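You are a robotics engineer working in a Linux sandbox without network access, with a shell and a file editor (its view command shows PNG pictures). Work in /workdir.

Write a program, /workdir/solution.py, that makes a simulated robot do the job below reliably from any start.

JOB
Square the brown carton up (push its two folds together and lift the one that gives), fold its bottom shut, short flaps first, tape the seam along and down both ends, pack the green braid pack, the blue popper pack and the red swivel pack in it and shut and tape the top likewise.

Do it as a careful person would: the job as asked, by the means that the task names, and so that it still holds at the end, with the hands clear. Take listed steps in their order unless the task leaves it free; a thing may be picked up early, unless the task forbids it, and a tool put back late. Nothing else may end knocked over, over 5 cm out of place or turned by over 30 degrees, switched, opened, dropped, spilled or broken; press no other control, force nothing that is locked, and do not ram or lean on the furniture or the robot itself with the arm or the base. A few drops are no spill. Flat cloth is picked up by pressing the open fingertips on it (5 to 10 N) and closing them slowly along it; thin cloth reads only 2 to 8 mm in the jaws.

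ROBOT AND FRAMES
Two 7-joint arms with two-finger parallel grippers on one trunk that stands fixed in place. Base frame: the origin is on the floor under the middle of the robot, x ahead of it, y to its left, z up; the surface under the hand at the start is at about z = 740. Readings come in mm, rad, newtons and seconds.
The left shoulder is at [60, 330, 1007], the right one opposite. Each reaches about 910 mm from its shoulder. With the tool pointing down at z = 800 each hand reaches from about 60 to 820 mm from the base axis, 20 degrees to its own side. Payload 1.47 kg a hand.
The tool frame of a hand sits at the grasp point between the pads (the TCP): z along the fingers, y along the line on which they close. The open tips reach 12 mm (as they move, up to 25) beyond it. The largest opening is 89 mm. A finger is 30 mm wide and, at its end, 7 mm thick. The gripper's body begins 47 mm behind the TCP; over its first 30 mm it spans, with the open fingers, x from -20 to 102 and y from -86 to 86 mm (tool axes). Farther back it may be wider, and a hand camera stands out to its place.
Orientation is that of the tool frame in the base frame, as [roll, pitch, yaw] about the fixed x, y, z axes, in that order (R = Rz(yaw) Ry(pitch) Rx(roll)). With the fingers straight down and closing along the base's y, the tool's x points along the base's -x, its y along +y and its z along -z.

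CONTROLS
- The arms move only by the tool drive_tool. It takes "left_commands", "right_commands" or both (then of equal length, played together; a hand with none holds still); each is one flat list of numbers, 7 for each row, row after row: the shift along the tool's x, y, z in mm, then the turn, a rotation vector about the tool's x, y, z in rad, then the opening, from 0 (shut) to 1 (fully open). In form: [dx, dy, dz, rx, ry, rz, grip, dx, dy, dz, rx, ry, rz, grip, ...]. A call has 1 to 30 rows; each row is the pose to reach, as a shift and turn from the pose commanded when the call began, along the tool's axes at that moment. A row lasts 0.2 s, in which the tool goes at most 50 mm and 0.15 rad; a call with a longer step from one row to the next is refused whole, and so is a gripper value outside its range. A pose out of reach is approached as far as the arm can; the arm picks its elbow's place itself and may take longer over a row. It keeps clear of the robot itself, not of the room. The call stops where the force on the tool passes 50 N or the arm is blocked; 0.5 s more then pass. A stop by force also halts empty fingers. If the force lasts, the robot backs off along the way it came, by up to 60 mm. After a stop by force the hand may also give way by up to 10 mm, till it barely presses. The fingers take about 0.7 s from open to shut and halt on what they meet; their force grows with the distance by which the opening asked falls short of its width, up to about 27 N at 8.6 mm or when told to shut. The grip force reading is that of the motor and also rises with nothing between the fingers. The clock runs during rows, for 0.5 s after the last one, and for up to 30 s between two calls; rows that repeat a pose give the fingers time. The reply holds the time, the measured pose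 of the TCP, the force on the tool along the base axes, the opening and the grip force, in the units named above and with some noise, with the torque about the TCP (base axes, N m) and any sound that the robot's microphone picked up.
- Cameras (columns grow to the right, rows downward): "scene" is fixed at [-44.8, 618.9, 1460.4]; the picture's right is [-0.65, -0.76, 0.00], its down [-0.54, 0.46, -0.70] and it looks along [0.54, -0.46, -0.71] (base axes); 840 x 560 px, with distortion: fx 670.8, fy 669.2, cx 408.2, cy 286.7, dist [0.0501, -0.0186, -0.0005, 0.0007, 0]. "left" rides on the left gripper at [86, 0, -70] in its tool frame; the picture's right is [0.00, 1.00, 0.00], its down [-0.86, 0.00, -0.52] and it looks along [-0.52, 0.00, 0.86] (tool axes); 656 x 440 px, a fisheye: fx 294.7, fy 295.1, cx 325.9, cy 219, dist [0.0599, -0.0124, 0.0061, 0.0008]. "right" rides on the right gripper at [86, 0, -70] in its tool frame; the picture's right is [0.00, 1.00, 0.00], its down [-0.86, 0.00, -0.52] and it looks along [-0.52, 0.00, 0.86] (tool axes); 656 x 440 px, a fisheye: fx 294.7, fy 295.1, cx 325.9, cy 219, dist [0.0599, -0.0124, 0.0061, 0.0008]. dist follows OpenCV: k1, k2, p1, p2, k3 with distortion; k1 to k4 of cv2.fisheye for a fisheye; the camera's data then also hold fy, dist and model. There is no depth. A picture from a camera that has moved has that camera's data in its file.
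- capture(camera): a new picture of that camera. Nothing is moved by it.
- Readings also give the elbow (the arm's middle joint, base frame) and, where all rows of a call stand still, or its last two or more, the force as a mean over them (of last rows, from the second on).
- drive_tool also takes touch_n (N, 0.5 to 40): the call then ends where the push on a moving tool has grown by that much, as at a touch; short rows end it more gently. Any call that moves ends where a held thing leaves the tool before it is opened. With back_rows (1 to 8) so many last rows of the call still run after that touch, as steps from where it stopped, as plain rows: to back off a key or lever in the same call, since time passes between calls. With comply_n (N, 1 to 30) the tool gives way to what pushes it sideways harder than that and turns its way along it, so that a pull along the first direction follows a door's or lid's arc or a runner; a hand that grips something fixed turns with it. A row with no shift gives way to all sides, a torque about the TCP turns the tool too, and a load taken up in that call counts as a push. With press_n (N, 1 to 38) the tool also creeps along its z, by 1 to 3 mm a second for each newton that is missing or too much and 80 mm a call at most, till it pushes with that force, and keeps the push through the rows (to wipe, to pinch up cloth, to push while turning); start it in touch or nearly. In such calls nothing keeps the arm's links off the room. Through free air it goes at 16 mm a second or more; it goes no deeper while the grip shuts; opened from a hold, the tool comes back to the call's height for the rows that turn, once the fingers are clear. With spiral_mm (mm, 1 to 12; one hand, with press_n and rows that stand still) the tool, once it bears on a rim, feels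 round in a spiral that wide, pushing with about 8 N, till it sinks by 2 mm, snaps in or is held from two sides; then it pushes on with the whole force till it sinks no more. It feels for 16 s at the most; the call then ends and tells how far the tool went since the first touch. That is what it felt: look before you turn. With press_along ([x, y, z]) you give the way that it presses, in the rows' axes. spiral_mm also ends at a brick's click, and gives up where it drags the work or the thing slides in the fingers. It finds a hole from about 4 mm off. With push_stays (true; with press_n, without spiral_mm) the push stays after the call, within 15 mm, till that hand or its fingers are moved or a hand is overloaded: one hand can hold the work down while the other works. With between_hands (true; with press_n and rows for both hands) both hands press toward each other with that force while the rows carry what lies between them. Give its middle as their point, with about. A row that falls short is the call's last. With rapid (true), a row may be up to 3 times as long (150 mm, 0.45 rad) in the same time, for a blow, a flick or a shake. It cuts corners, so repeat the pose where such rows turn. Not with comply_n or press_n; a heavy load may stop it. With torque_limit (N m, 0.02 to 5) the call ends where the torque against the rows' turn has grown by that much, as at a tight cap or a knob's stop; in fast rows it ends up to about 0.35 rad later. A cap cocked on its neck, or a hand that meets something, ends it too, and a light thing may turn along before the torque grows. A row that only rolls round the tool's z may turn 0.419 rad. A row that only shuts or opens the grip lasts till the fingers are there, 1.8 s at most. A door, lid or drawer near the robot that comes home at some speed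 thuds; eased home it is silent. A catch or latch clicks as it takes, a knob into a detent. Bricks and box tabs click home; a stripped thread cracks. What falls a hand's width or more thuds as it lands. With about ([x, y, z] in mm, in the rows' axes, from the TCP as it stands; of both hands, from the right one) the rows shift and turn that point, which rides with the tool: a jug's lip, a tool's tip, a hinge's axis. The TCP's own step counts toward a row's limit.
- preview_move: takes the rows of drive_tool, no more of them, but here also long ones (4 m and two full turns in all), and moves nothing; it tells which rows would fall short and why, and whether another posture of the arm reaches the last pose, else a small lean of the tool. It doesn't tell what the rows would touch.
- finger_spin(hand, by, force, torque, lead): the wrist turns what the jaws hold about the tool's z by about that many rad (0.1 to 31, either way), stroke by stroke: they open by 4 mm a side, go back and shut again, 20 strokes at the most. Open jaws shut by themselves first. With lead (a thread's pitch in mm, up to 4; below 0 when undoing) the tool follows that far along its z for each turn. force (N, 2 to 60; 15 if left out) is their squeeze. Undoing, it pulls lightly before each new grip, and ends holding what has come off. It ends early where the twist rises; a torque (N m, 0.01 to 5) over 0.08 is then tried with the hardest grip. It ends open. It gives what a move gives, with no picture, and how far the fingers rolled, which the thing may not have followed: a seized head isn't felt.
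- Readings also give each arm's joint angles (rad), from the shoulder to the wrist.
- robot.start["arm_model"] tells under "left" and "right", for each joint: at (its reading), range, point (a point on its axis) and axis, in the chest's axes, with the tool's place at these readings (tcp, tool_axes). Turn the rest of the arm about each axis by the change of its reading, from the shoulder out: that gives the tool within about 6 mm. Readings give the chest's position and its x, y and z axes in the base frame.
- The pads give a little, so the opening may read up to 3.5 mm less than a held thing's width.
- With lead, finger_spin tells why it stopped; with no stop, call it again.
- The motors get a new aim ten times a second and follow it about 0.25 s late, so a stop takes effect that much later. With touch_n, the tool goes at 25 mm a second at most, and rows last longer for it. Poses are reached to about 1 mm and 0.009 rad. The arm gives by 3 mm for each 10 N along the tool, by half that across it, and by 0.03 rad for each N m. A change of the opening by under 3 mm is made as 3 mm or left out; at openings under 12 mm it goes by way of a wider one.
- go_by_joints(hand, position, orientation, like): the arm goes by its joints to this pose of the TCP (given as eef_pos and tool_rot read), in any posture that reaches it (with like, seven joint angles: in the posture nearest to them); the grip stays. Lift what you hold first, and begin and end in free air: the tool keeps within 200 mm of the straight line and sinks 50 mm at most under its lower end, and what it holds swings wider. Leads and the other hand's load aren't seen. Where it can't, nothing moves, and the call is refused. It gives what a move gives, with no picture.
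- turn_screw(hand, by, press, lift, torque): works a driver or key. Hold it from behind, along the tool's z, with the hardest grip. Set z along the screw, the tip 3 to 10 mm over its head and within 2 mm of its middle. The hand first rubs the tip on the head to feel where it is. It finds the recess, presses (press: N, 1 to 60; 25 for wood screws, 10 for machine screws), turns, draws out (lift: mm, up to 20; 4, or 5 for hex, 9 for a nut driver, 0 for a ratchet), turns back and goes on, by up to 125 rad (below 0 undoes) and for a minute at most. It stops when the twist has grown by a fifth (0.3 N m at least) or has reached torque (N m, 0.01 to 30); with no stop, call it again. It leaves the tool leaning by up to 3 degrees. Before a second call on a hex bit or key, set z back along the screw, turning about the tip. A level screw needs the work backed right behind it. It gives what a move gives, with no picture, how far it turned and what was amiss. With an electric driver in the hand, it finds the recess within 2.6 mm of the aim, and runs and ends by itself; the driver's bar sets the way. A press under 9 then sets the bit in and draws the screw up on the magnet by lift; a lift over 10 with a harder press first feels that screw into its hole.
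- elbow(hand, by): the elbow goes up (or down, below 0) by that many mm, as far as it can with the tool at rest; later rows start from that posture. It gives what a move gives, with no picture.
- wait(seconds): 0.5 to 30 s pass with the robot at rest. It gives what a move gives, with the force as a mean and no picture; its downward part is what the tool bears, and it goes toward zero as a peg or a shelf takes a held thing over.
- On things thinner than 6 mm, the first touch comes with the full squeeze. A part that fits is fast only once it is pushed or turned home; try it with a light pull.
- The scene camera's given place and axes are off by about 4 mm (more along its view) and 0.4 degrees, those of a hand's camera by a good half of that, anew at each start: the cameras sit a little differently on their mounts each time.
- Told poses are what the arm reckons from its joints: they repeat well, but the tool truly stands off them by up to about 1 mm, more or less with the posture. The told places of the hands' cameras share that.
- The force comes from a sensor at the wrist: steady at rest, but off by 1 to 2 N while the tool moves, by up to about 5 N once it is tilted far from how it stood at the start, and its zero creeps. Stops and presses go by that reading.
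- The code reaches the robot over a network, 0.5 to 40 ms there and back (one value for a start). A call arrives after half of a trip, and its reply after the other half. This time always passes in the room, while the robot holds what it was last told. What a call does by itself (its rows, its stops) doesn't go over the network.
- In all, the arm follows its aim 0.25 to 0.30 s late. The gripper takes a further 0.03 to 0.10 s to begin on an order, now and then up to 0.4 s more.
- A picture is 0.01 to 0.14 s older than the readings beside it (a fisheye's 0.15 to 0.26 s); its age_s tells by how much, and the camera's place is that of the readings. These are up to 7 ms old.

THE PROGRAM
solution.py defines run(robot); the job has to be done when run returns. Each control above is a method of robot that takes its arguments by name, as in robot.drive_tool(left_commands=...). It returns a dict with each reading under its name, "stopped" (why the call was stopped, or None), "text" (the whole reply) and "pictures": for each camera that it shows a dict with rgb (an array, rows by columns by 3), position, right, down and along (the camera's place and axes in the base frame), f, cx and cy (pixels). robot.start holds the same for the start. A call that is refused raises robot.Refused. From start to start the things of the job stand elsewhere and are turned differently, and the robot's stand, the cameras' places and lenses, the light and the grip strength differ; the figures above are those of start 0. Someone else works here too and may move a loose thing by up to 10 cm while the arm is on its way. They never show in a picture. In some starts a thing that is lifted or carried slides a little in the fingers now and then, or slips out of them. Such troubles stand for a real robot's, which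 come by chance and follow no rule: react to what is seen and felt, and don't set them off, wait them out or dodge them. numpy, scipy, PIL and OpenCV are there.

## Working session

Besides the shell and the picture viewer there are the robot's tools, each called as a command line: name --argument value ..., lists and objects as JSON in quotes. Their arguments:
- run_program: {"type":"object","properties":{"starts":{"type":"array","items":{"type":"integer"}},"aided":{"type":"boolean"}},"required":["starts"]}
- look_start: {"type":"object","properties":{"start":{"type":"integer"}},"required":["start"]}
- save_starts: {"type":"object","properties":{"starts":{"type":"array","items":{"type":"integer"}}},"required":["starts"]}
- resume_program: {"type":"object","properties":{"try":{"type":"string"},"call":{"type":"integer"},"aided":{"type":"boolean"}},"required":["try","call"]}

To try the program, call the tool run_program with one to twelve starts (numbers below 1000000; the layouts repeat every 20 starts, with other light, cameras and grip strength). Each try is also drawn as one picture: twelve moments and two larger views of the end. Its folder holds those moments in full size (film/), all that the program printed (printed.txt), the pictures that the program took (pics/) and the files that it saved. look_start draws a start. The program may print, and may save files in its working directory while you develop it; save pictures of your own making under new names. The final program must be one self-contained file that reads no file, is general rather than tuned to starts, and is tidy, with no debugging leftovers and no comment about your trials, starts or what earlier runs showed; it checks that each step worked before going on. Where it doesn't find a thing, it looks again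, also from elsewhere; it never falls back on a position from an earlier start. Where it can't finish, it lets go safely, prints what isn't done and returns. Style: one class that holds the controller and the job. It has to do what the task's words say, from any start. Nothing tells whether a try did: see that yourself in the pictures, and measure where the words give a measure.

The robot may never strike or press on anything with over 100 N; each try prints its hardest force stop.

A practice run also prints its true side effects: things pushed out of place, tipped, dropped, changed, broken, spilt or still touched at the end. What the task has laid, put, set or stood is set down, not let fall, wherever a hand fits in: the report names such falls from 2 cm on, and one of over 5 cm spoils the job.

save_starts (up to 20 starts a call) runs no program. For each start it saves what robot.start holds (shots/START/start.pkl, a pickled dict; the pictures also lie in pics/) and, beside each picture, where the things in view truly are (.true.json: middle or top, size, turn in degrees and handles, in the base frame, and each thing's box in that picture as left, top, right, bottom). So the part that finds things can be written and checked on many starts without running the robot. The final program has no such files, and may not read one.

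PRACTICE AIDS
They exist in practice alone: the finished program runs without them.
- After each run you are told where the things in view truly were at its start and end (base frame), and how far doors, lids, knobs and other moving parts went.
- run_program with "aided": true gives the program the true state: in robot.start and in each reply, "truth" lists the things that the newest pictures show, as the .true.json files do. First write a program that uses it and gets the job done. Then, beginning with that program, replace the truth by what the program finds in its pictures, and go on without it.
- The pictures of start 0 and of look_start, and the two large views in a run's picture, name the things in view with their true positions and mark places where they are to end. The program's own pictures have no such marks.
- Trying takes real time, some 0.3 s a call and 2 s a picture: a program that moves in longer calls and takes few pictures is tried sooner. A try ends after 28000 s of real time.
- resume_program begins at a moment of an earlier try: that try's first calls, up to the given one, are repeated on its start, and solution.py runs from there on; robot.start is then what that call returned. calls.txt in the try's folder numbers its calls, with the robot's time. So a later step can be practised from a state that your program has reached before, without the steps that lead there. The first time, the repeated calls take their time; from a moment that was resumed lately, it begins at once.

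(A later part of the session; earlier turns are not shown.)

```bash
cd /workdir; cat src/d_vision.py
```

```text
    # ------------------------------------------------------------------ pictures

    def picture(self, hand):
        return self.call('capture', camera=hand)['pictures'][hand]

    def look(self, hand, target):
        """A picture from a hand at rest, with its edges and the part that the robot hides in front of a target."""
        time.sleep(.4)
        view = dict(self.picture(hand), hand=hand, evidence={})
        view['told'] = pose(view['position'], np.transpose([view['right'], view['down'], view['along']]))
        view['camera'], view['rays'] = view['told'] @ self.mount[hand], self.rays(view)
        view['range'], half = norm(target - view['position']), self.state[hand + '_opening'] / 2
        own = [[x, side * (half + out), z - (z > 0) * half ** 2 / 170, radius] for side in (-1, 1)
               for x, out, z, radius in ((9, 4, 17, 13), (0, 4, 14, 16), (0, 6, 0, 17), (0, 9, -18, 20), (0, 17, -42, 24))]
        own += [[0, y, -75, 42] for y in (-50, -25, 0, 25, 50)]
        other = self.arm_balls(OTHER[hand])
        other = other[norm(other[:, :3] - view['position'], axis=1) < view['range']]
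        view['clear'] = view['rays'][..., 2] > cos(61)
        for *centre, radius in carried(inv(view['camera']), np.vstack([carried(self.at(hand), np.array(own)), other])):
            view['clear'] &= view['rays'] @ centre < np.sqrt(max(np.dot(centre, centre) - radius ** 2, 0))
        view['edges'] = self.edge_maps(view)
        light = np.log(cv2.GaussianBlur(view['rgb'].astype(np.float32), None, 1) + 6)
        view['tint'] = light - np.median(light[-20:, 250:400], (0, 1))      # the gripper's body is grey
        return view

    @staticmethod
    def bent(view, angle):
        """How far from the picture's middle, in focal lengths, the fisheye shows what lies at an angle (rad) to its axis."""
        k, square = np.float32(view['dist']), angle * angle
        return angle * (1 + square * (k[0] + square * (k[1] + square * (k[2] + square * k[3]))))

    def rays(self, view):
        """Each pixel's line of sight, along the camera's axes."""
        rows, columns = np.indices(view['rgb'].shape[:2])
        u, v = (columns - view['cx']) / view['f'], (rows - view['cy']) / view['fy']
        radius, angles = np.hypot(u, v) + 1e-9, np.linspace(0, 1.5, 300)
        angle = np.interp(radius, self.bent(view, angles), angles)
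        return np.dstack([u / radius * np.sin(angle), v / radius * np.sin(angle), np.cos(angle)]).astype(np.float32)

    def pixels(self, view, x, y, z):
        """The columns and rows of points given along the camera's axes."""
        radius = np.sqrt(x * x + y * y) + 1e-6
        scale = self.bent(view, np.minimum(np.arctan2(radius, z), 1.5)) / radius
        return view['cx'] + view['f'] * scale * x, view['cy'] + view['fy'] * scale * y

    def sample(self, view, image, points):
        """An image's values at points of the room."""
        u, v = self.pixels(view, *place(inv(view['camera']), points).T[:, None].astype(np.float32))
        return cv2.remap(image.astype(np.float32), u, v, cv2.INTER_LINEAR)[0]

    def calibrate(self, views):
        """Corrects how the cameras sit on the hands, so that the lines of sight to spots seen twice meet."""
        sift, pairs = cv2.SIFT_create(1200, contrastThreshold=.015), []
        for view in views:
            spots, view['looks'] = sift.detectAndCompute(cv2.cvtColor(view['rgb'], cv2.COLOR_RGB2GRAY), view['clear'].astype(np.uint8))
            spots = np.float32([[spot.pt for spot in spots]]) - .25
            rays = cv2.remap(view['rays'], spots, None, cv2.INTER_LINEAR)[0].astype(float)
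            view['spots'] = rays / norm(rays, axis=1, keepdims=True)
        for a, b in itertools.combinations(views, 2):
            alike = [(best.queryIdx, best.trainIdx) for best, second in cv2.BFMatcher().knnMatch(a['looks'], b['looks'], 2)
                     if best.distance < .8 * second.distance]
            if len(alike) > 15 and norm(a['position'] - b['position']) > 60:
                pairs.append((a, b, a['spots'][np.transpose(alike)[0]], b['spots'][np.transpose(alike)[1]]))

        def misses(errors):
            self.mount = dict(zip(HANDS, small_poses(errors.reshape(2, 6) * MOUNT_ERROR)))
            for view in views:
                view['camera'] = view['told'] @ self.mount[view['hand']]
            angles = []
            for a, b, A, B in pairs:
                A, B, base = A @ a['camera'][:3, :3].T, B @ b['camera'][:3, :3].T, unit((b['camera'] - a['camera'])[:3, 3])
                angles.append(np.cross(A, B) @ base / np.sqrt(2.001 - (A @ base) ** 2 - (B @ base) ** 2))
            return np.concatenate(angles)
        errors = np.zeros(12)
        for scale in (.006, .0015) if pairs else ():
            fair = np.abs(misses(errors)) < 5 * scale
            errors = least_squares(lambda errors: np.append(misses(errors)[fair] / scale, errors), errors, loss='cauchy').x
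            misses(errors)

    # ------------------------------------------------------------------ shapes in pictures

    @staticmethod
    def edge_maps(view):
        """For eight directions, how clearly an edge of brightness or colour runs through each pixel."""
        red, green, blue = np.moveaxis(np.log(view['rgb'].astype(np.float32) + 15), 2, 0)
        image = cv2.GaussianBlur(np.dstack([(red + green + blue) / 3, red - blue, 2 * (red - green)]), None, .7)
        slopes, maps = [cv2.Sobel(image, -1, 1 - k, k) for k in (0, 1)], []
        rows, columns = np.mgrid[-7:8, -7:8]
        for angle in np.arange(8) * 22.5:
            c, s = float(cos(angle)), float(sin(angle))
            streak = np.exp(-((c * columns + s * rows) / 5) ** 2 - ((c * rows - s * columns) / .7) ** 2)
            maps.append(norm(cv2.filter2D(c * slopes[1] - s * slopes[0], -1, streak / streak.sum()), axis=2))
        maps = np.dstack(maps)
        return maps / (maps + np.float32(KNEE * np.median(maps[view['clear']])))

    @staticmethod
    def coloured(view, colour):
        weights, least = COLOURS[colour]
        return cv2.morphologyEx((view['tint'] @ weights > least).astype(np.float32), cv2.MORPH_CLOSE, np.ones((7, 7)))

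    def evidence(self, view, colour, blur):
        """The edge maps less their surroundings and, as a ninth map, the colour; all widened by a blur in mm."""
        if (colour, blur) not in view['evidence']:
            sigma = max(.5, blur * view['f'] / view['range'])
            edges = cv2.GaussianBlur(view['edges'], None, sigma) - cv2.GaussianBlur(view['edges'], None, 4 + 2 * sigma)
            maps = np.dstack([edges, cv2.GaussianBlur(self.coloured(view, colour), None, sigma) - .7])
            view['evidence'][colour, blur] = np.pad(maps * view['clear'][..., None], ((1, 1), (1, 1), (0, 0))).astype(np.float16)
        return view['evidence'][colour, blur]

    @staticmethod
    def in_sight(points, faces, camera):
        """Which points no face hides."""
        normals = np.cross(faces[:, 1], faces[:, 2])
        into = inv(np.stack([faces[:, 1], faces[:, 2], normals / norm(normals, axis=1, keepdims=True)], 2))
        near, far = np.einsum('fij,fj->fi', into, camera - faces[:, 0]), np.einsum('fij,pfj->pfi', into, points[:, None] - faces[:, 0])
        behind = far[..., 2] * np.sign(near[:, 2]) < -1.5
        through = near[:, :2] + (far[..., :2] - near[:, :2]) * (near[:, 2] / np.where(behind, near[:, 2] - far[..., 2], 1))[..., None]
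        return ~(behind & (np.abs(through - .5) < .501).all(2)).any(1)

    def marks(self, view, shape, T, spacing):
        """Points on the edges and faces that a shape shows to the camera: their places, directions (none on faces) and weights."""
        edges, faces, camera = np.array(shape.edges, float), np.array(shape.faces, float), place(inv(T), view['camera'][:3, 3])
        lengths = norm(edges[:, 1] - edges[:, 0], axis=1)
        counts = np.ceil(lengths / spacing).astype(int)
        owner, share = np.repeat(np.arange(len(edges)), counts), np.concatenate([(np.arange(n) + .5) / n for n in counts])
        runs = (edges[:, 1] - edges[:, 0])[owner]
        points = edges[owner, 0] + share[:, None] * runs
        seen = self.in_sight(points, faces, camera)
        points, runs, owner = points[seen], runs[seen] / lengths[owner[seen], None], owner[seen]
        sights = np.float32((points - camera) / norm(points - camera, axis=1, keepdims=True))
        across = np.float32(np.cross(runs, sights) + 1e-9)
        weights = (lengths / counts)[owner] * norm(across, axis=1)
        across, scale = across / norm(across, axis=1, keepdims=True), float(norm(camera))
        apart = (1 - sights @ sights.T) * float(scale / spacing) ** 2 + (across @ sights.T * scale / 4) ** 2 + 4 - 4 * (across @ across.T) ** 2
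        weights /= np.maximum(np.exp(-np.minimum(apart, 20)) @ np.float32(weights) / (2.5 * spacing), 1)    # edges in one line count once
        patches = np.array(list(itertools.product([1], (.15, .5, .85), (.15, .5, .85)))) @ faces
        areas = np.abs(((patches - camera) * np.cross(faces[:, 1], faces[:, 2])[:, None]).sum(2)) / norm(patches - camera, axis=2)
        seen = self.in_sight(np.vstack(patches), faces, camera)
        patches, areas = np.vstack(patches)[seen], (areas.ravel() * lengths.sum() / areas.sum() / 5)[seen]
        return np.vstack([points, patches]), np.vstack([runs, 0 * patches]), np.append(weights, areas)

    def match(self, view, colour, marks, poses, blur):
        """For each pose and mark, how well the picture bears it out."""
        points, runs, weights = marks
        poses = (inv(view['camera']) @ poses)[:, :3].astype(np.float32)
        local = poses[..., :3] @ points.T.astype(np.float32) + poses[..., 3:]
        u, v = self.pixels(view, *local.transpose(1, 0, 2))
        ahead = self.pixels(view, *(local + poses[..., :3] @ runs.T.astype(np.float32)).transpose(1, 0, 2))
        layer = np.where(runs.any(1), np.rint(np.arctan2(ahead[1] - v, ahead[0] - u) * (8 / np.pi)).astype(int) % 8, 8)
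        maps = self.evidence(view, colour, blur)
        return maps[np.clip(v + 1.5, 0, len(maps) - 1).astype(int), np.clip(u + 1.5, 0, maps.shape[1] - 1).astype(int), layer] * weights

    def score(self, views, shape, T, blur=1.5):
        """How well the pictures bear out a shape at a pose."""
        return sum(self.match(view, shape.colour, self.marks(view, shape, T, 6), T[None], blur).sum() for view in views)

    def support(self, views, shape, T):
        """The score per length of the edges that the pictures could show."""
        shown = .25 * sum(norm(np.subtract(*edge)) for edge in shape.edges)
        for view in views:
            points, runs, weights = self.marks(view, shape, T, 6)
            shown += self.sample(view, view['clear'], place(T, points)) @ (weights * runs.any(1))
        return self.score(views, shape, T, 1) / shown

    def fit(self, views, shape, start, spread):
        """The pose of a shape that suits the pictures best, within a spread (three shifts, three turns) of a start."""
        size = np.ptp(np.reshape(shape.edges, (-1, 3)), axis=0).max()
        chance, spread, per_mm = np.random.default_rng(0), np.array(spread, float), np.repeat([.8, 100 / size], 3)
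        blurs = [blur for blur in (10, 6, 3) if blur < spread.max() / 8] + [1.5, 1.5, 1.5]
        count = int(np.clip(3 * np.prod(np.maximum(spread / per_mm / blurs[0], 1)), 600, 40000))
        tries, best = chance.uniform(-1, 1, (count, 6)) * spread, start
        for stage, blur in enumerate(blurs):
            poses, scores = start @ small_poses(tries), 0
            for view in views:
                marks = self.marks(view, shape, best, size / (9 if len(tries) > 2000 else 25))
                scores = scores + np.concatenate([self.match(view, shape.colour, marks, poses[k:k + 1000], blur).sum(1)
                                                  for k in range(0, len(poses), 1000)])
            order = np.argsort(-scores)
            if stage == len(blurs) - 1:
                return start @ small_poses(tries[order[:20]].mean(0))[0]
            kept = tries[order[:60 >> stage if stage < len(blurs) - 2 else 1]]
            best, jitter = poses[order[0]], chance.normal(0, 1, (600, 6)) * np.minimum(spread, blur * per_mm)
            tries = np.vstack([kept, np.resize(kept, (600, 6)) + jitter])

    # ------------------------------------------------------------------ finding

    def seek(self, views, name, guesses, reach, turn):
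        """Of some guesses (a shape and a pose each), the one that suits best after a search round it: its number and pose."""
        poses = [self.fit(views, shape, T, (*reach, 0, 0, 0, turn)) for shape, T in guesses]
        best = np.argmax([self.score(views, shape, T) for (shape, _), T in zip(guesses, poses)])
        if self.support(views, guesses[best][0], poses[best]) < LEAST_SUPPORT:
            raise RuntimeError(f'the {name} is not found')
        return best, poses[best]

    def survey(self):
        """Looks over the table from above, at each attempt from elsewhere, and finds the things on it."""
        views, first = [], self.spot is None
        for hand, y in (('right', -150), ('left', 300)):
            side, aside = SIDE[hand], 60 * (self.attempt % 3)
            sights = [([390, y + 140 * side, 1230], [500, y - 140 * side, TABLE], Z),
                      ([470, y + 90 * side, 1260], [480, y + 60 * side, TABLE], rot(Z, 70 * side)[:, 0])] * first
            sights += [([360 + aside, y + 60 * side, 1250], [560, y + 60 * side, TABLE], X), ([480, y + aside * side, 1300], [500, y, TABLE], X)]
            self.nudge(hand, max(1120 - self.at(hand)[2, 3], 0) * Z, loose=True)
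            if self.load[hand] is None:
                self.grip[hand] = 1
                for camera, target, up in sights:
                    self.travel(hand, [viewing(camera, target, up)])
                    views.append(self.look(hand, np.array(target)))
        if first:
            self.calibrate(views)
            views = views[2:4] + views[6:]
        self.find_things(views)

    def find_things(self, views):
        states = [(90, FLAT)] if self.spot is None else self.likely_states()
        start = flat_pose(510, 150, 0) if self.spot is None else self.box
        best, self.box = self.seek(views, 'carton', [(carton_shape(*state, self.flaps), start) for state in states], (200, 220), 45)
        self.roll, self.wall = states[best]
        if self.load['left'] is None:
            self.gun = self.seek(views[-2:], 'tape gun', [(gun_shape(), flat_pose(540, 500, 0, GUN_LEVEL))], (220, 250), 60)[1]
        if self.load['right'] is None and len(self.packed) < len(PACKS):
            self.board = self.seek(views[:2], 'board', [(block(BOARD_SIZE, 'white'), flat_pose(500, -230, 0))], (220, 220), 90)[1]
            for colour in [colour for colour in PACKS if colour not in self.packed]:
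                self.seek_pack(views[:2], colour, self.board, 230)
        if self.spot is None:
            rim = Shape([[-300 * Y, 300 * Y]], [[-300 * Y, 30 * X, 600 * Y]], 'brown')
            edge = self.fit(views, rim, flat_pose(self.box[0, 3] - 200, 100, 0), (120, 0, 0, 0, 0, 2))[0, 3]
            x, y = self.box[:2, 3]
            beside_board = outline(self.board, BOARD_SIZE)[:, 1].max() + 168
            self.spot, self.back = np.array([max(edge + 122, min(x - 20, 450)), min(max(100, beside_board), y + 20)]), (x + 150, y)

    def likely_states(self):
        """The rolls and wall angles that a failed step may have left the carton with."""
        if self.roll == 90 and not self.flaps[-1].any():
            return [(90, wall) for wall in (FLAT, 15, 30, 45, 60, 75, 90, 105)] + [(180, 90)]
        return [((self.roll + turn) % 360, 90) for turn in ((0,) if self.packed else (0, -90, 90))]

    def find_box(self, hands=HANDS):
        """Like the other finders, gives how far the thing was from where it was thought to be."""
        known = self.box
        self.seek_box(hands)
        return moved(known, self.box)

    def seek_box(self, hands):
        views = [self.look(hand, np.append(self.box[:2, 3], (TABLE + 2 * self.carton_top()) / 3)) for hand in hands]
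        shape = carton_shape(self.roll, self.wall, self.flaps)
        near, far = (self.fit(views, shape, self.box, (reach, reach, 0, 0, 0, turn)) for reach, turn in ((12, 4), (110, 25)))
        found = near if self.score(views, shape, near) > .8 * self.score(views, shape, far) else far
        if self.support(views, shape, found) < LEAST_SUPPORT:
            raise RuntimeError('the carton is not found')
        self.box = found
        return views

    def watch(self, hands=HANDS, measure=None):
        """Looks at the carton from over its ends and may take a measure of it. Gives the pictures."""
        middle = np.append(self.box[:2, 3], self.carton_top())
        for hand in hands:
            side, self.grip[hand] = SIDE[hand], 1
            turn = rot(Z, side * max(side * heading(self.box), -5))
            sight = viewing(middle + turn @ [-30 - 50 * (self.attempt % 2), 220 * side, 270], middle - 110 * Z, Z)
            if steps_between(self.aimed[hand], sight, 25, 6) > 1:
                self.travel(hand, [sight])
        views = self.seek_box(hands)
        if measure:
            measure(views)
            self.box = self.fit(views, carton_shape(self.roll, self.wall, self.flaps), self.box, (8, 8, 0, 0, 0, 2))
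        return views

    def measure_wall(self, views):
        guesses = [(wall, self.box @ pose(85 * (cos(wall) - cos(self.wall)) * Y)) for wall in np.arange(max(self.wall - 20, FLAT), self.wall + 20)]
        self.wall, self.box = max(guesses, key=lambda guess: self.score(views, carton_shape(90, guess[0], self.flaps), guess[1]))

    def measure_flaps(self, views, which):
        flaps = self.flaps[self.upper_end()]
        for k in which:
            scores, expected = {}, flaps[k]
            for angle in range(0, 91 if k < 2 else 67, 3):
                flaps[k] = angle
                scores[angle] = self.score(views, carton_shape(self.roll, 90, self.flaps), self.box, 2) - min(abs(angle - expected), 30) / 2
            flaps[k] = max(scores, key=scores.get)

    def tape_contrast(self, view, y, z=0):
        """How much more orange than the card beside them both sides of the seam are, at a place on the lid or an end wall."""
        points = [[x * side, y + step * (z == 0), z + step * (z < 0)]
                  for xs in ((5, 11), (42, 50)) for side in (-1, 1) for x in xs for step in range(-6, 7, 2)]
        tints = self.sample(view, view['tint'] @ [1, 0, -1], place(self.lid(), points)).reshape(2, 2, -1)
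        return np.median(tints[0], 1).min() - np.median(tints[1])

    def find_gun(self):
        known = self.gun
        self.gun = self.seek([self.look('left', known[:3, 3])], 'tape gun', [(gun_shape(), known)], (110, 110), 40)[1]
        return moved(known, self.gun)

    def check_gun(self):
        """Measures how the gun sits in the fingers."""
        known = self.at('left') @ inv(self.gun_grasp)
        views = [self.look('left', place(known, [36, 11, 24]))]
        gun = self.fit(views, gun_shape(), known, (14, 1, 10, 0, 10, 0))
        if self.support(views, gun_shape(), gun) < LEAST_SUPPORT:
            raise RuntimeError('the tape gun is not seen in the fingers')
        self.gun_grasp = inv(gun) @ self.at('left')
        self.taken_from['left'] = self.gun @ self.gun_grasp

    def on_board(self, T, inset):
        return (np.abs(place(inv(self.board), T[:3, 3])) < np.divide(BOARD_SIZE, 2) - inset)[:2].all()

    def seek_pack(self, views, colour, near, reach):
        for level in (BOARD, TABLE):
            guess = block(PACKS[colour], colour), flat_pose(*near[:2, 3], 0, level)
            self.packs[colour] = self.seek(views, colour + ' pack', [guess], (reach, reach), 90)[1]
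            if self.on_board(self.packs[colour], -5):
                break

    def find_pack(self, colour):
        """Finds a pack, and the board and the other packs if they are in sight."""
        known = self.packs[colour]
        views = [self.look('right', known[:3, 3])]
        with suppress(RuntimeError):
            self.board = self.seek(views, 'board', [(block(BOARD_SIZE, 'white'), self.board)], (110, 110), 30)[1]
        self.seek_pack(views, colour, known, 110)
        for other in [other for other in self.packs if other != colour]:
            with suppress(RuntimeError):
                self.seek_pack(views, other, self.packs[other], 110)
        return moved(known, self.packs[colour])
```

```bash
cd /workdir; cat src/b_motion.py src/c_arms.py
```

```text
class CartonPacker:
    """The controller of both arms and the job. A step that fails raises RuntimeError."""

    def __init__(self, robot):
        self.robot = robot
        self.state = dict(robot.start)
        self.arm_model = robot.start['arm_model']
        self.chest = np.array(robot.start['chest position'], float)
        self.aimed = {hand: self.at(hand) for hand in HANDS}
        self.grip = {hand: 1. for hand in HANDS}
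        self.load = {hand: None for hand in HANDS}            # balls that fill what a hand holds
        self.mount = {hand: np.eye(4) for hand in HANDS}      # corrects the told pose of a hand's camera
        self.spot, self.back = None, (550, 150)               # where to work; where the free part of the table ends
        self.box = self.gun = self.board = None               # poses on the table
        self.roll, self.wall = 90, FLAT
        self.flaps = {end: np.zeros(4) for end in (-1, 1)}    # bottom and top: two short flaps, two long ones
        self.packs, self.packed, self.taped = {}, [], []
        self.gun_grasp, self.gun_home, self.taken_from = GUN_GRASP, None, {}
        self.attempt = 0                                      # at the present step; each looks from elsewhere

    # ------------------------------------------------------------------ readings and moves

    def call(self, control, **arguments):
        reply = getattr(self.robot, control)(**arguments)
        self.state.update(reply)
        return reply

    def at(self, hand):
        return pose(self.state[hand + '_eef_pos'], Rotation.from_euler('xyz', self.state[hand + '_tool_rot']).as_matrix())

    def joints(self, hand):
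        return np.array(self.state[hand + '_joint angles'], float)

    def force(self, hand):
        return np.array(self.state[hand + '_ft_force'], float)

    def row(self, hand, T):
        T = inv(self.aimed[hand]) @ T
        return [*T[:3, 3].tolist(), *Rotation.from_matrix(T[:3, :3]).as_rotvec().tolist(), float(self.grip[hand])]

    def drive(self, ways, step=40, turn=8, rest=0, loose=False, **options):
        """Moves hands together, each through its poses; a loose move may fall short. Gives True if a touch ended it."""
        hands, rows = list(ways), []
        ways = [[self.aimed[hand], *np.reshape(ways[hand], (-1, 4, 4))] for hand in hands]
        for legs in zip(*[zip(way, way[1:]) for way in ways]):
            n = max(steps_between(A, B, step, turn) for A, B in legs)
            rows += [[blend(A, B, k / n) for A, B in legs] for k in range(1, n + 1)]
        rows += rows[-1:] * rest
        while rows:
            commands = {hand + '_commands': [v for row in rows[:30] for v in self.row(hand, row[i])] for i, hand in enumerate(hands)}
            reply = self.call('drive_tool', **commands, **options)
            stop = reply['stopped'] or ('out of reach' if 'out of reach' in reply['text'] else '')
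            if not stop:
                self.aimed.update(zip(hands, rows[:30][-1]))
                rows = rows[30:]
                continue
            self.aimed.update({hand: self.at(hand) for hand in hands})
            if 'as much as was asked' in reply['text']:
                return True
            if loose and stop == 'out of reach':
                break
            if 'left the tool' not in stop or any(self.load[hand] is not None and hand + ' hand' in stop for hand in hands):
                raise RuntimeError('a move was stopped: ' + stop)
            nearest = np.argmin([norm(row[0][:3, 3] - self.aimed[hands[0]][:3, 3]) for row in rows[:30]])
            rows = rows[min(nearest + 1, len(rows) - 1):]
            return self.drive({hand: [row[i] for row in rows] for i, hand in enumerate(hands)}, step, turn, 0, loose, **options)
        return False

    def nudge(self, hand, by, **options):
        return self.drive({hand: shift(by, self.aimed[hand])}, **options)

    def set_grip(self, **openings):
        self.grip.update(openings)
        self.drive({hand: self.aimed[hand] for hand in openings}, rest=1)

    def pushing(self, hand, direction, zero):
        return (zero - self.force(hand)) @ direction

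    def push(self, hand, direction, force, reach, zero=None, give=.6):
        """Goes on along a direction until the hand pushes with a force. Gives False if it meets nothing."""
        zero = self.force(hand) if zero is None else zero
        end = shift(reach * direction, self.aimed[hand])
        if self.pushing(hand, direction, zero) < 2:
            self.drive({hand: end}, step=2.5, touch_n=2.5)
        for _ in range(12):
            missing = force - self.pushing(hand, direction, zero)
            if abs(missing) < .8 + force / 20:
                return True
            if (self.at(hand) - end)[:3, 3] @ direction > -.5 and missing > 0:
                return False
            self.nudge(hand, np.clip(give * missing, -6, 6) * direction, step=3, rest=1)
        return False

    def press(self, hand, force):
        """Presses down from where the hand is; the push stays till it moves again."""
        self.drive({hand: self.aimed[hand]}, rest=8, press_n=force, press_along=(-self.aimed[hand][2, :3]).tolist(), push_stays=True)

    def travel(self, hand, way, obstacles=NOTHING):
        """Brings a hand through free air to the start of a way, in a posture that suits the whole way."""
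        around = self.arm_balls(OTHER[hand])
        others, self.aimed[hand] = np.vstack([around, obstacles]), self.at(hand)
        cost, passed = self.follow(hand, self.joints(hand)[None], [self.aimed[hand], way[0]], around)
        straight = max(cost[0], self.follow(hand, passed[:, -1], way, others)[0][0])
        if not (self.free(hand, passed, around)[0] and self.in_reach(hand, way)):
            straight = np.inf
        if straight > .9:
            costs, passed = self.postures(hand, way, others)
            targets = passed[:, 0]
            for attempt in range(10):
                best = np.argmin(costs + .06 * np.abs(targets - self.joints(hand)).sum(1))
                if costs[best] > straight - .3:
                    break
                if costs[best] > 12 or attempt == 9:
                    raise RuntimeError(f'the {hand} arm finds no way')
                route = self.route(hand, targets[best], around, attempt)
                if route:
                    if self.swing(hand, route) and self.in_reach(hand, way):
                        break
                    straight = np.inf
                costs = costs + (np.abs(targets - targets[best]).max(1) < .4)
        self.drive({hand: way[0]})

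    def in_reach(self, hand, way):
        rows = [v for T in way for v in self.row(hand, T)]
        return 'fall short' not in self.robot.preview_move(**{hand + '_commands': rows})['text']

    def swing(self, hand, route):
        """Goes through postures by the joints. Gives False if the robot refuses or picks another posture."""
        for posture in route:
            (p,), (R,) = self.forward(hand, posture[None])[:2]
            try:
                reply = self.call('go_by_joints', hand=hand, position=p.tolist(), like=posture.tolist(),
                                  orientation=Rotation.from_matrix(R).as_euler('xyz').tolist())
            except self.robot.Refused:
                return False
            self.aimed[hand] = self.at(hand)
            if reply['stopped']:
                raise RuntimeError('a move was stopped: ' + reply['stopped'])
            if np.abs(self.joints(hand) - posture).max() > .4:
                return False
        return True

    def approach(self, plan, look, obstacles=NOTHING):
        """Brings the hands to the start of their planned ways and looks again, until the thing has stayed where it was."""
        for _ in range(4):
            for hand, way in plan().items():
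                self.travel(hand, way, obstacles)
            if look() < 12:
                return plan()
        raise RuntimeError('a thing is not where it was seen')

    def grasp(self, hand, plan, look, width):
        """Follows a thing down to the second pose of the planned way and shuts the fingers on it. Gives the way."""
        for _ in range(4):
            way = self.approach(plan, look)[hand]
            self.drive({hand: shift(35 * Z, way[1])})
            if look() < 12:
                break
            self.drive({hand: way[0]})
        else:
            raise RuntimeError('a thing is not where it was seen')
        way = plan()[hand]
        self.drive({hand: shift(30 * Z, way[1])})
        if self.drive({hand: way[1]}, step=5, touch_n=7):
            raise RuntimeError('the fingers did not get round the thing')
        self.set_grip(**{hand: 0 if hand == 'left' else (width - 6) / 89})
        if abs(self.state[hand + '_opening'] - width + 1.5) > 3:
            raise RuntimeError('the thing is not in the fingers')
        self.taken_from[hand] = way[1]
        return way

    def put_back(self, hand):
        """Sets what a hand holds down where it was taken from."""
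        self.travel(hand, [shift(260 * Z, self.taken_from[hand]), self.taken_from[hand]])
        if hand == 'left':
            self.check_gun()
        home = self.taken_from[hand]
        self.drive({hand: shift(14 * Z, home)}, step=25, rest=1)
        if not self.push(hand, -Z, 4, 30):
            raise RuntimeError('nothing was felt under the thing')
        self.load[hand] = None
        self.set_grip(**{hand: min(1, (self.state[hand + '_opening'] + 30) / 89)})
        self.nudge(hand, -40 * home[:3, 2], step=10)
        self.nudge(hand, 150 * Z + 25 * home[:3, 2], loose=True)

    def drag(self, hand, on_top, by, look):
        """Presses the fingertips on a thing and draws it along; on_top gives the hand's pose for that."""
        def plan():
            return {hand: [shift(v, on_top()) for v in (175 * Z, 15 * Z, by + 15 * Z, by + 175 * Z)]}
        way = self.approach(plan, look)[hand]
        self.drive({hand: way[1]})
        if not self.push(hand, -Z, 9, 25):
            raise RuntimeError('a thing was not felt under the fingers')
        self.nudge(hand, by, step=5)
        self.drive({hand: way[2:]}, step=20)
        look()

    def back_off(self):
        """Lifts the hands clear after a failure, with what they still hold."""
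        self.call('wait', seconds=1)
        for hand in HANDS:
            self.aimed[hand], opening = self.at(hand), self.state[hand + '_opening']
            if opening < 89 * self.grip[hand] + 2:
                self.load[hand] = None
            elif self.load[hand] is None:
                self.set_grip(**{hand: min(1, (opening + 8) / 89)})
        for lift, backward in ((12, 1), (300, 0)):
            self.drive({hand: shift(np.clip(1080 - T[2, 3], 0, lift) * (Z - backward * T[:3, 2]), T) for hand, T in self.aimed.items()},
                       step=lift / 20 + 3, loose=True)

    # ------------------------------------------------------------------ arm postures

    def forward(self, hand, Q):
        """For rows of joint angles: the tool's place and axes, and each joint's point and axis."""
        model, n = self.arm_model[hand], len(Q)
        R, t = np.tile(np.eye(3), (n, 1, 1)), np.tile(self.chest, (n, 1))
        points, axes = np.zeros((2, n, 7, 3))
        for j in range(7):
            axis, point = unit(model['axis'][j]), np.array(model['point'][j])
            points[:, j], axes[:, j] = R @ point + t, R @ axis
            K, angle = np.cross(np.eye(3), axis), (Q[:, j] - model['at'][j])[:, None, None]
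            R = R @ (np.eye(3) + np.sin(angle) * K + (1 - np.cos(angle)) * (K @ K))
            t = points[:, j] - R @ point
        return R @ np.array(model['tcp']) + t, R @ np.array(model['tool_axes']).T, points, axes

    def solve(self, hand, T, Q, rounds):
        """Moves rows of joint angles toward a pose by least steps, as the arm does; also gives what is left."""
        low, high = np.array(self.arm_model[hand]['range']).T
        for k in range(rounds + 1):
            p, R, points, axes = self.forward(hand, Q)
            error = np.hstack([(T[:3, 3] - p) / 300, Rotation.from_matrix(T[:3, :3] @ R.transpose(0, 2, 1)).as_rotvec()])
            if k == rounds:
                return Q, np.abs(error).max(1)
            J = np.concatenate([np.cross(axes, p[:, None] - points) / 300, axes], 2)
            step = (J @ np.linalg.solve(J.transpose(0, 2, 1) @ J + .001 * np.eye(6), error[..., None]))[..., 0]
            Q = np.clip(Q + step * np.minimum(1, .4 / (np.abs(step).max(1, keepdims=True) + 1e-9)), low, high)

    def balls(self, hand, Q):
        """Balls that fill the arm from the upper arm to the fingers, and its load, for rows of joint angles."""
        p, R, points, axes = self.forward(hand, Q)
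        shoulder, upper, elbow, wrist = (points[:, j] for j in (1, 2, 3, 4))
        along = axes[:, 4] * np.sign(np.sum(axes[:, 4] * (wrist - elbow), 1, keepdims=True))
        centres = [shoulder + t * (upper - shoulder) for t in (.35, .7)] + [elbow]
        centres += [wrist - back * along for back in (280, 200, 130, 65, 0)]
        fingers = [[0, side * 42 * self.grip[hand], -8, 20] for side in (-1, 1)]
        held = np.vstack([GRIPPER_BALLS, fingers, NOTHING if self.load[hand] is None else self.load[hand]])
        centres = np.concatenate([np.stack(centres, 1), p[:, None] + held[:, :3] @ R.transpose(0, 2, 1)], 1)
        radii = np.concatenate([[62, 62, 68, 56, 52, 52, 55, 55], held[:, 3]])
        return np.concatenate([centres, np.broadcast_to(radii[:, None], (len(Q), len(radii), 1))], 2)

    def arm_balls(self, hand):
        return self.balls(hand, self.joints(hand)[None])[0]

    def own_gap(self, hand, balls):
        """How far the wrist, the hand and its load keep from the arm's own base and upper arm."""
        base = np.array([[self.chest[0] + 60, 330 * SIDE[hand], z, 70] for z in (820, 910, 1000)])
        return np.minimum(gap(balls[:, 6:], base), gap(balls[:, 8:], balls[:, None, :3]))

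    def strain(self, hand, Q, others):
        """How bad postures are: near a joint's end, twisted, folded tight, low, or near the robot or other balls."""
        low, high = np.array(self.arm_model[hand]['range']).T
        balls = self.balls(hand, Q)
        cost = 10 * np.maximum(.3 - np.minimum(Q - low, high - Q).min(1), 0)
        cost += np.maximum(np.abs(Q[:, [0, 2]]) - 1.8, 0) @ [2, 1] + np.maximum(-Q[:, 5] - .5, 0) / 2
        cost += 3 * np.maximum(.75 - Q[:, 3], 0) + 5 * np.maximum(Q[:, 3] - 2.7, 0)
        cost += np.maximum(1200 - balls[:, 2, 2], 0) / 300 + np.maximum(TABLE + 150 - (balls[:, :8, 2] - balls[:, :8, 3]).min(1), 0) / 40
        for distance, margin in ((gap(balls, MAST_BALLS), 50), (self.own_gap(hand, balls), 30),
                                 (gap(balls[:, :10], others), 70), (gap(balls[:, 10:], others), 12)):
            cost += np.maximum(margin - distance, 0) / 30
        return cost

    def follow(self, hand, Q, way, others):
        """Follows a way from several postures: the worst strain of each, and the postures passed."""
        worst, passed = np.zeros(len(Q)), []
        for T in refine(way, 45, 10):
            before, (Q, error) = Q, self.solve(hand, T, Q, 3)
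            cost = self.strain(hand, Q, others) + 200 * np.maximum(error - .004, 0)
            worst = np.maximum(worst, cost + 10 * np.maximum(np.abs(Q - before).max(1) - .4, 0))
            passed.append(Q)
        return worst, np.stack(passed, 1)

    def postures(self, hand, way, others):
        """Postures at the start of a way: their worst strain along it and the postures they pass, best first."""
        seeds = np.random.default_rng(0).uniform([-2, -1.2, -2, .8, -2.6, -1.2, -2.6], [2, 1.2, 2, 2.6, 2.6, 2.4, 2.6], (150, 7))
        seeds[:40] = self.joints(hand) + (seeds[:40] - seeds.mean(0)) / 2
        Q, error = self.solve(hand, way[0], seeds, 25)
        cost, passed = self.follow(hand, Q[error < max(.003, error.min() + 1e-6)], way, others)
        order = np.argsort(cost)
        return cost[order], passed[order]

    def free(self, hand, paths, around):
        """Whether paths of postures keep their distance from everything, or at least as much as their ends do."""
        Q = paths.reshape(-1, 7)
        balls = self.balls(hand, Q)
        x, y, z, radius = np.moveaxis(balls, 2, 0)
        behind = np.maximum.reduce([self.back[0] + .3 * (z - TABLE) - x, np.abs(y - self.back[1]) - 290, z - 1040]) - radius
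        aside = np.minimum.reduce([800 - np.abs(y), x + 200, 1650 - z])
        spare = np.array([(z - radius).min(1) - TABLE - 85, behind.min(1), aside.min(1), self.carton_gap(balls) - 30, gap(balls, around) - 25,
                          gap(balls, MAST_BALLS) - 15, self.own_gap(hand, balls) - 10, 300 * (2.8 - Q[:, 3])])
        spare = np.minimum(spare, 0).reshape(-1, *paths.shape[:2])
        return (spare.min(2) > spare[..., [0, -1]].min(2) - 6).all(0)

    def route(self, hand, target, around, attempt):
        """Postures that lead through free air to a target, by a detour if need be; none if there is no such route."""
        here, (low, high) = self.joints(hand), np.array(self.arm_model[hand]['range']).T
        aside = np.random.default_rng(attempt).normal(0, 1, (600, 7)) * np.linspace(.1 * attempt, 1.3, 600)[:, None]
        vias = np.clip((here + target) / 2 + aside, low + .25, high - .25)
        for via in np.split(vias[np.argsort(norm(vias - here, axis=1) + norm(vias - target, axis=1))], 30):
            paths = np.concatenate([np.linspace(here, via, 24, axis=1), np.linspace(via, target, 24, axis=1)], 1)
            for middle in via[self.free(hand, paths, around)]:
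                return [q for a, b in ((here, middle), (middle, target)) for q in np.linspace(a, b, int(np.abs(b - a).max() / .8) + 2)[1:]]
        return []
```

```bash
cd /workdir; cat src/e_job.py
```

```text
    # ------------------------------------------------------------------ squaring

    def lower_wall(self):
        """The frame under the middle of the lying carton's lower wall."""
        return self.box @ pose(85 * cos(self.wall) * Y)

    def make_room(self):
        """Draws the flat carton aside if a finger wouldn't fit between a fold and the board or the gun."""
        for _ in range(3):
            things = np.vstack([outline(self.board, BOARD_SIZE), outline(self.gun, (310, 130, 0))])
            x, y, _ = place(inv(self.lower_wall()), things).T
            y = y[np.abs(x) < 25]
            by = max(y[y < 0].max(initial=-999) - RIGHT_FOLD + 36, 0) - max(LEFT_FOLD + 45 - y[y > 0].min(initial=999), 0)
            if abs(by) < 4:
                return
            self.drag('left', lambda: self.box @ touching(10 * Z, UPRIGHT, (0, 0, 12)), (by + 3 * np.sign(by)) * self.box[:3, 1], self.find_box)
        raise RuntimeError('no room beside the flat carton')

    def square(self):
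        if self.wall > FLAT:
            self.watch(measure=self.measure_wall)
        if self.wall < 10:
            self.make_room()
        if self.wall < 55:
            self.raise_walls()
        for hold in (6, 20, 30):
            self.set_creases(hold)
            self.watch(measure=self.measure_wall)
            if self.wall > 86:
                break
        if abs(self.wall - 90) > 8:
            raise RuntimeError('the carton does not stay square')
        self.wall = 90

    def raise_walls(self):
        """Pushes the two folds together and lifts the right one till the walls stand."""
        def blocker(out, up=0, tilt=0):
            return self.lower_wall() @ touching([0, LEFT_FOLD + 8 - tilt / 12 + out, 1.5 + tilt / 12 + up], rot(X, -tilt) @ UPRIGHT)

        def lifter(out, up=0, angle=self.wall):
            return self.lower_wall() @ touching([0, RIGHT_FOLD + 163 - 171 * cos(angle) - out,
                                                 2.5 + 171 * (sin(angle) - sin(FLAT)) - angle / 9 + up], UPRIGHT)

        # The walls' angle, the squeeze and how far the carton has slid to the right.
        stages = np.array([(2, 8, 0), (6, 16, 0), (10, 22, 0), (15, 18, 3), (25, 12, 10), (35, 8, 20), (50, 5, 45), (65, 3, 75),
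                           (80, 2, 100), (90, 2, 110)])
        stages = stages[stages[:, 0] >= self.wall]
        stages[:, 2] -= stages[0, 2]

        def plan():
            return {'right': [lifter(9, 170), lifter(9, 12)] + [lifter(slid - lead / 2, 0, a) for a, lead, slid in stages],
                    'left': [blocker(14, 170), blocker(14, 12)] + [blocker(-slid - lead / 2, 0, np.clip(a - 30, 0, 45))
                                                                    for a, lead, slid in stages]}
        self.set_grip(left=0, right=0)
        ways = self.approach(plan, self.find_box)
        self.drive({hand: shift(25 * Z, ways[hand][1]) for hand in HANDS})
        zero = {hand: self.force(hand) for hand in HANDS}
        if self.drive({'left': blocker(14, 1.5), 'right': lifter(9, 1.5)}, step=4, touch_n=4):
            raise RuntimeError('the fingers did not get down beside the folds')
        self.drive({'left': blocker(14), 'right': lifter(9)})
        for k, (angle, _, _) in enumerate(stages, 2):
            self.drive({hand: ways[hand][k] for hand in HANDS}, step=6)
            if not (1 if 5 < angle < 40 else -9) < self.pushing('left', -self.box[:3, 1], zero['left']) < 42:
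                raise RuntimeError('the walls did not rise')
        self.box, self.wall = self.lower_wall() @ pose(-(stages[-1, 2] + 2) * Y), 90
        if not self.push('right', -Z, 7, 20, zero['right']):
            raise RuntimeError('the raised fold was lost')
        self.drive({'left': [shift(self.box[:3, :3] @ [0, 40, 40], self.aimed['left']), self.on_tube(90, 60, 170)]})

    def on_tube(self, angle, up, y=30):
        """The left fingertip over the upper wall of the lying carton, whose end walls stand at an angle."""
        return self.lower_wall() @ touching([0, y - 169 * cos(angle), 7 + 169 * sin(angle) + up], UPRIGHT)

    def set_creases(self, hold):
        """Leans the walls far past square and holds them there, so that they spring back to square."""
        angle, self.grip['left'] = self.wall, 0
        self.travel('left', [self.on_tube(angle, 60), self.on_tube(angle, 0), self.on_tube(135, 0)])
        self.drive({'left': self.on_tube(angle, 12)})
        if not self.push('left', -Z, 5, 25):
            raise RuntimeError('the upper wall was not felt')
        sunk = (self.aimed['left'] - self.on_tube(angle, 0))[2, 3]
        if self.at('right')[2, 3] < 1000:
            self.nudge('right', self.box[:3, :3] @ [0, -8, 15], step=5)
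            self.nudge('right', self.box[:3, :3] @ [0, -60, 80])
        self.drive({'left': [self.on_tube(a, sunk) for a in np.linspace(angle, 133, 10)]}, step=6)
        self.call('wait', seconds=hold)
        self.drive({'left': [self.on_tube(a, sunk + (133 - a) / 6) for a in np.linspace(133, 88, 10)]}, step=6)
        self.drive({'left': self.on_tube(88, 90)}, step=20)
        self.box, self.wall = self.lower_wall(), 90

    # ------------------------------------------------------------------ turning and folding

    def upper_end(self):
        return {0: 1, 180: -1}.get(self.roll)

    def lid(self):
        """The frame in the middle of the upper face, as it lies when the flaps are shut."""
        return shift((MIDDLE_HEIGHT[self.roll] + HALF_HEIGHT) * Z, self.box)

    def carton_top(self):
        if self.upper_end() is None:
            return TABLE + 7 + 170 * sin(self.wall)
        return self.lid()[2, 3] + LONG_FLAP * cos(min(90, self.flaps[self.upper_end()].min()))

    def carton_gap(self, balls):
        """The least distance from each set of balls to the carton."""
        if self.box is None:
            return np.full(len(balls), 999)
        half = [137 if self.roll % 180 else 92, 127 + 85 * abs(cos(self.wall)), self.carton_top() - TABLE]
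        return (norm(np.maximum(np.abs(place(inv(self.box), balls[..., :3])) - half, 0), axis=2) - balls[..., 3]).min(1)

    def turn_to(self, roll, yaw=0):
        while self.roll != roll:
            self.carry(0, 90)
        if abs(heading(self.box) - yaw) > 10:
            self.carry(yaw)

    def carry(self, yaw, roll=0):
        """Clamps the carton between the hands by its end walls and sets it down at the work spot, rolled about the seam's axis."""
        target, begun, rolled = flat_pose(*self.spot, yaw), self.roll, (self.roll + roll) % 360
        first, last = MIDDLE_HEIGHT[self.roll], MIDDLE_HEIGHT[rolled]
        high = 175 if roll else first + 8
        toward_top = 18 if 0 in (self.roll, rolled) else 0
        clear = self.carton_top() - TABLE + 60

        def clamp(hand, t, height, gap, slant=None):
            side, frame = SIDE[hand], blend(self.box, target, t)
            point = rot(Y, begun + t * roll) @ [0, side * (HALF_LENGTH + gap), toward_top] + height * Z
            if slant is None:       # the left wrist keeps away from its shoulder
                slant = roll * (t - .5 + (hand == 'left') * (510 - frame[0, 3]) / 650)
            R = rot(Y, slant) @ aim([0, -side * cos(55), -sin(55)], -Z)
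            return frame @ touching(point, R, (-15, 0, 21))

        def move(stations, **options):
            self.drive({hand: [clamp(hand, *station) for station in stations] for hand in HANDS}, **options)

        def squeeze():
            return np.mean([self.pushing(hand, -SIDE[hand] * self.box[:3, 1], zero[hand]) for hand in HANDS])

        def plan():
            stations = ((0, clear, 70, -25), (0, first, 22), (0, high, 0), (.5, high, 0), (1, high, 0), (1, last, 0), (1, 280, 65, -20))
            return {hand: [clamp(hand, *station) for station in stations] for hand in HANDS}
        self.set_grip(left=.55, right=.55)
        self.approach(plan, self.find_box)
        move([(0, first + 50, 30), (0, first, 22)])
        zero, gap = {hand: self.force(hand) for hand in HANDS}, -2.
        move([(0, first, gap)], step=5, rest=1)
        for _ in range(3):
            if abs(squeeze() - 9) > 1.5:
                gap += np.clip(.6 * (squeeze() - 9), -4, 4)
                move([(0, first, gap)], step=3, rest=1)
        if squeeze() < 5:
            raise RuntimeError('the carton was not felt between the hands')
        move([(0, high, gap)], step=15)
        move([(t, high, gap) for t in np.linspace(0, 1, 16)[1:]], step=15)
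        move([(1, last + 6, gap)], step=12)
        move([(1, last - 1, gap)], step=3)
        move([(1, last - 1, 6)], step=3)
        move([(1, last, 25)], step=10)
        self.box, self.roll = target, rolled
        move([(1, last + 40, 50), (1, self.carton_top() - TABLE + 50, 65, -20)], loose=True)
        self.watch()

    def fold(self):
        """Folds the upper end's short flaps, then its long ones; holds them down for longer if they spring back."""
        flaps = self.flaps[self.upper_end()]
        for fold, which, least in ((self.fold_short_flaps, [0, 1], 65), (self.fold_long_flaps, [2, 3], 36)):
            for hold in (5, 12, 25):
                if flaps[which].min() < least:
                    fold(hold)
                    self.watch(measure=lambda views: self.measure_flaps(views, which))
            if flaps[which].min() < least:
                raise RuntimeError('the flaps spring back too far')

    def fold_short_flaps(self, hold):
        """Folds both short flaps at once, far past shut, so that they stay nearly down."""
        def finger(hand, angle, out=0, up=0):
            side = SIDE[hand]
            R = rot(X, -10 * side) @ aim(-Z, side * Y)
            along, edge = (72, -15) if angle <= 80 else (46, 15)
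            point = rot(X, side * angle) @ [0, 2 * side, along] + [0, side * (SHORT_HINGE[1] + out), SHORT_HINGE[2] - HALF_HEIGHT + up]
            return self.lid() @ touching(point, R, (edge, 0, 25))

        begin = max(0, self.flaps[self.upper_end()][:2].min() - 10)
        angles = [*np.arange(begin, 80, 10), 80, 90, 102, 115, 127]

        def plan():
            return {hand: [finger(hand, 0, 25, 70), finger(hand, begin, 14)] + [finger(hand, a) for a in angles] for hand in HANDS}
        self.set_grip(left=0, right=0)
        ways = self.approach(plan, self.find_box)
        self.drive({hand: ways[hand][1] for hand in HANDS}, step=15)
        self.drive({hand: ways[hand][2:] for hand in HANDS}, step=8)
        self.call('wait', seconds=hold)
        self.drive({hand: [finger(hand, a) for a in (115, 102, 90, 80, 65, 50)] for hand in HANDS}, step=8)
        self.drive({hand: finger(hand, 0, 0, 80) for hand in HANDS})
        self.flaps[self.upper_end()][:2] = 74

    def on_long_flap(self, hand, angle, y, out=0, up=0):
        """The left fingertip on the far long flap, or the right one on the near one."""
        side = SIDE[hand]
        along = 76 - min(angle, 50) / 5
        point = rot(Y, -side * angle) @ [2 * side, 0, along] + [side * (LONG_HINGE[0] + 15 + out), y, LONG_HINGE[2] - HALF_HEIGHT + 4 + up]
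        return self.lid() @ touching(point, rot(X, -35 * side) @ UPRIGHT)

    def sweep(self, hand, y, angles=(0, 12, 25, 38, 50, 62, 74, 84, 93)):
        return [self.on_long_flap(hand, angle, y) for angle in angles]

    def far_flap(self):
        return 2 if self.roll else 3

    def fold_far_flap(self):
        """One hand keeps the short flaps down while the other folds the far long flap over them."""
        def keeper(up):
            return self.lid() @ touching([-28, 0, up - 3], rot(Y, -20) @ UPRIGHT, (0, 0, 12))

        def plan():
            return {'right': [keeper(135), keeper(35), keeper(0)],
                    'left': [self.on_long_flap('left', 0, 130, 25, 70), self.on_long_flap('left', 0, 85, 12),
                             *self.sweep('left', 85), *self.sweep('left', 10, (30, 93))]}
        self.set_grip(left=0, right=1)
        ways = self.approach(plan, self.find_box)
        self.drive({'right': ways['right'][1]}, step=15)
        self.drive({'right': ways['right'][2]}, step=5)
        self.drive({'left': ways['left'][1]}, step=15)
        self.drive({'left': self.sweep('left', 85)}, step=6)
        self.call('wait', seconds=4)
        self.drive({'right': [keeper(20), keeper(135)]}, step=15)
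        self.drive({'left': [*self.sweep('left', 85, (75, 60, 45, 30)), self.on_long_flap('left', 30, 130, 0, 70)]}, step=10)
        self.flaps[self.upper_end()][[0, 1, self.far_flap()]] = 88, 88, 51

    def fold_long_flaps(self, hold):
        """One hand presses the far long flap shut, and so holds the carton, while the other folds the near one."""
        def plan():
            return {'left': [self.on_long_flap('left', 25, 60, 0, 70), *self.sweep('left', 10)[2:]],
                    'right': [self.on_long_flap('right', 0, -50, 25, 70), self.on_long_flap('right', 0, 0, 12), *self.sweep('right', 0)]}
        if self.flaps[self.upper_end()][self.far_flap()] < 15:
            self.fold_far_flap()
        self.set_grip(left=0, right=0)
        ways = self.approach(plan, self.find_box)
        self.drive({'left': ways['left'][1]}, step=15)
        self.drive({'left': ways['left'][2:-1]}, step=8)
        self.press('left', 14)
        self.drive({'right': ways['right'][1]}, step=15)
        self.drive({'right': ways['right'][2:]}, step=6)
        self.call('wait', seconds=hold + 3)
        self.drive({hand: self.sweep(hand, y, (75, 60, 45, 30)) for hand, y in zip(HANDS, (10, 0))}, step=8)
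        self.drive({hand: self.on_long_flap(hand, 25, 60 * SIDE[hand], 0, 70) for hand in HANDS})
        self.flaps[self.upper_end()][:] = 88, 88, 51, 51
```

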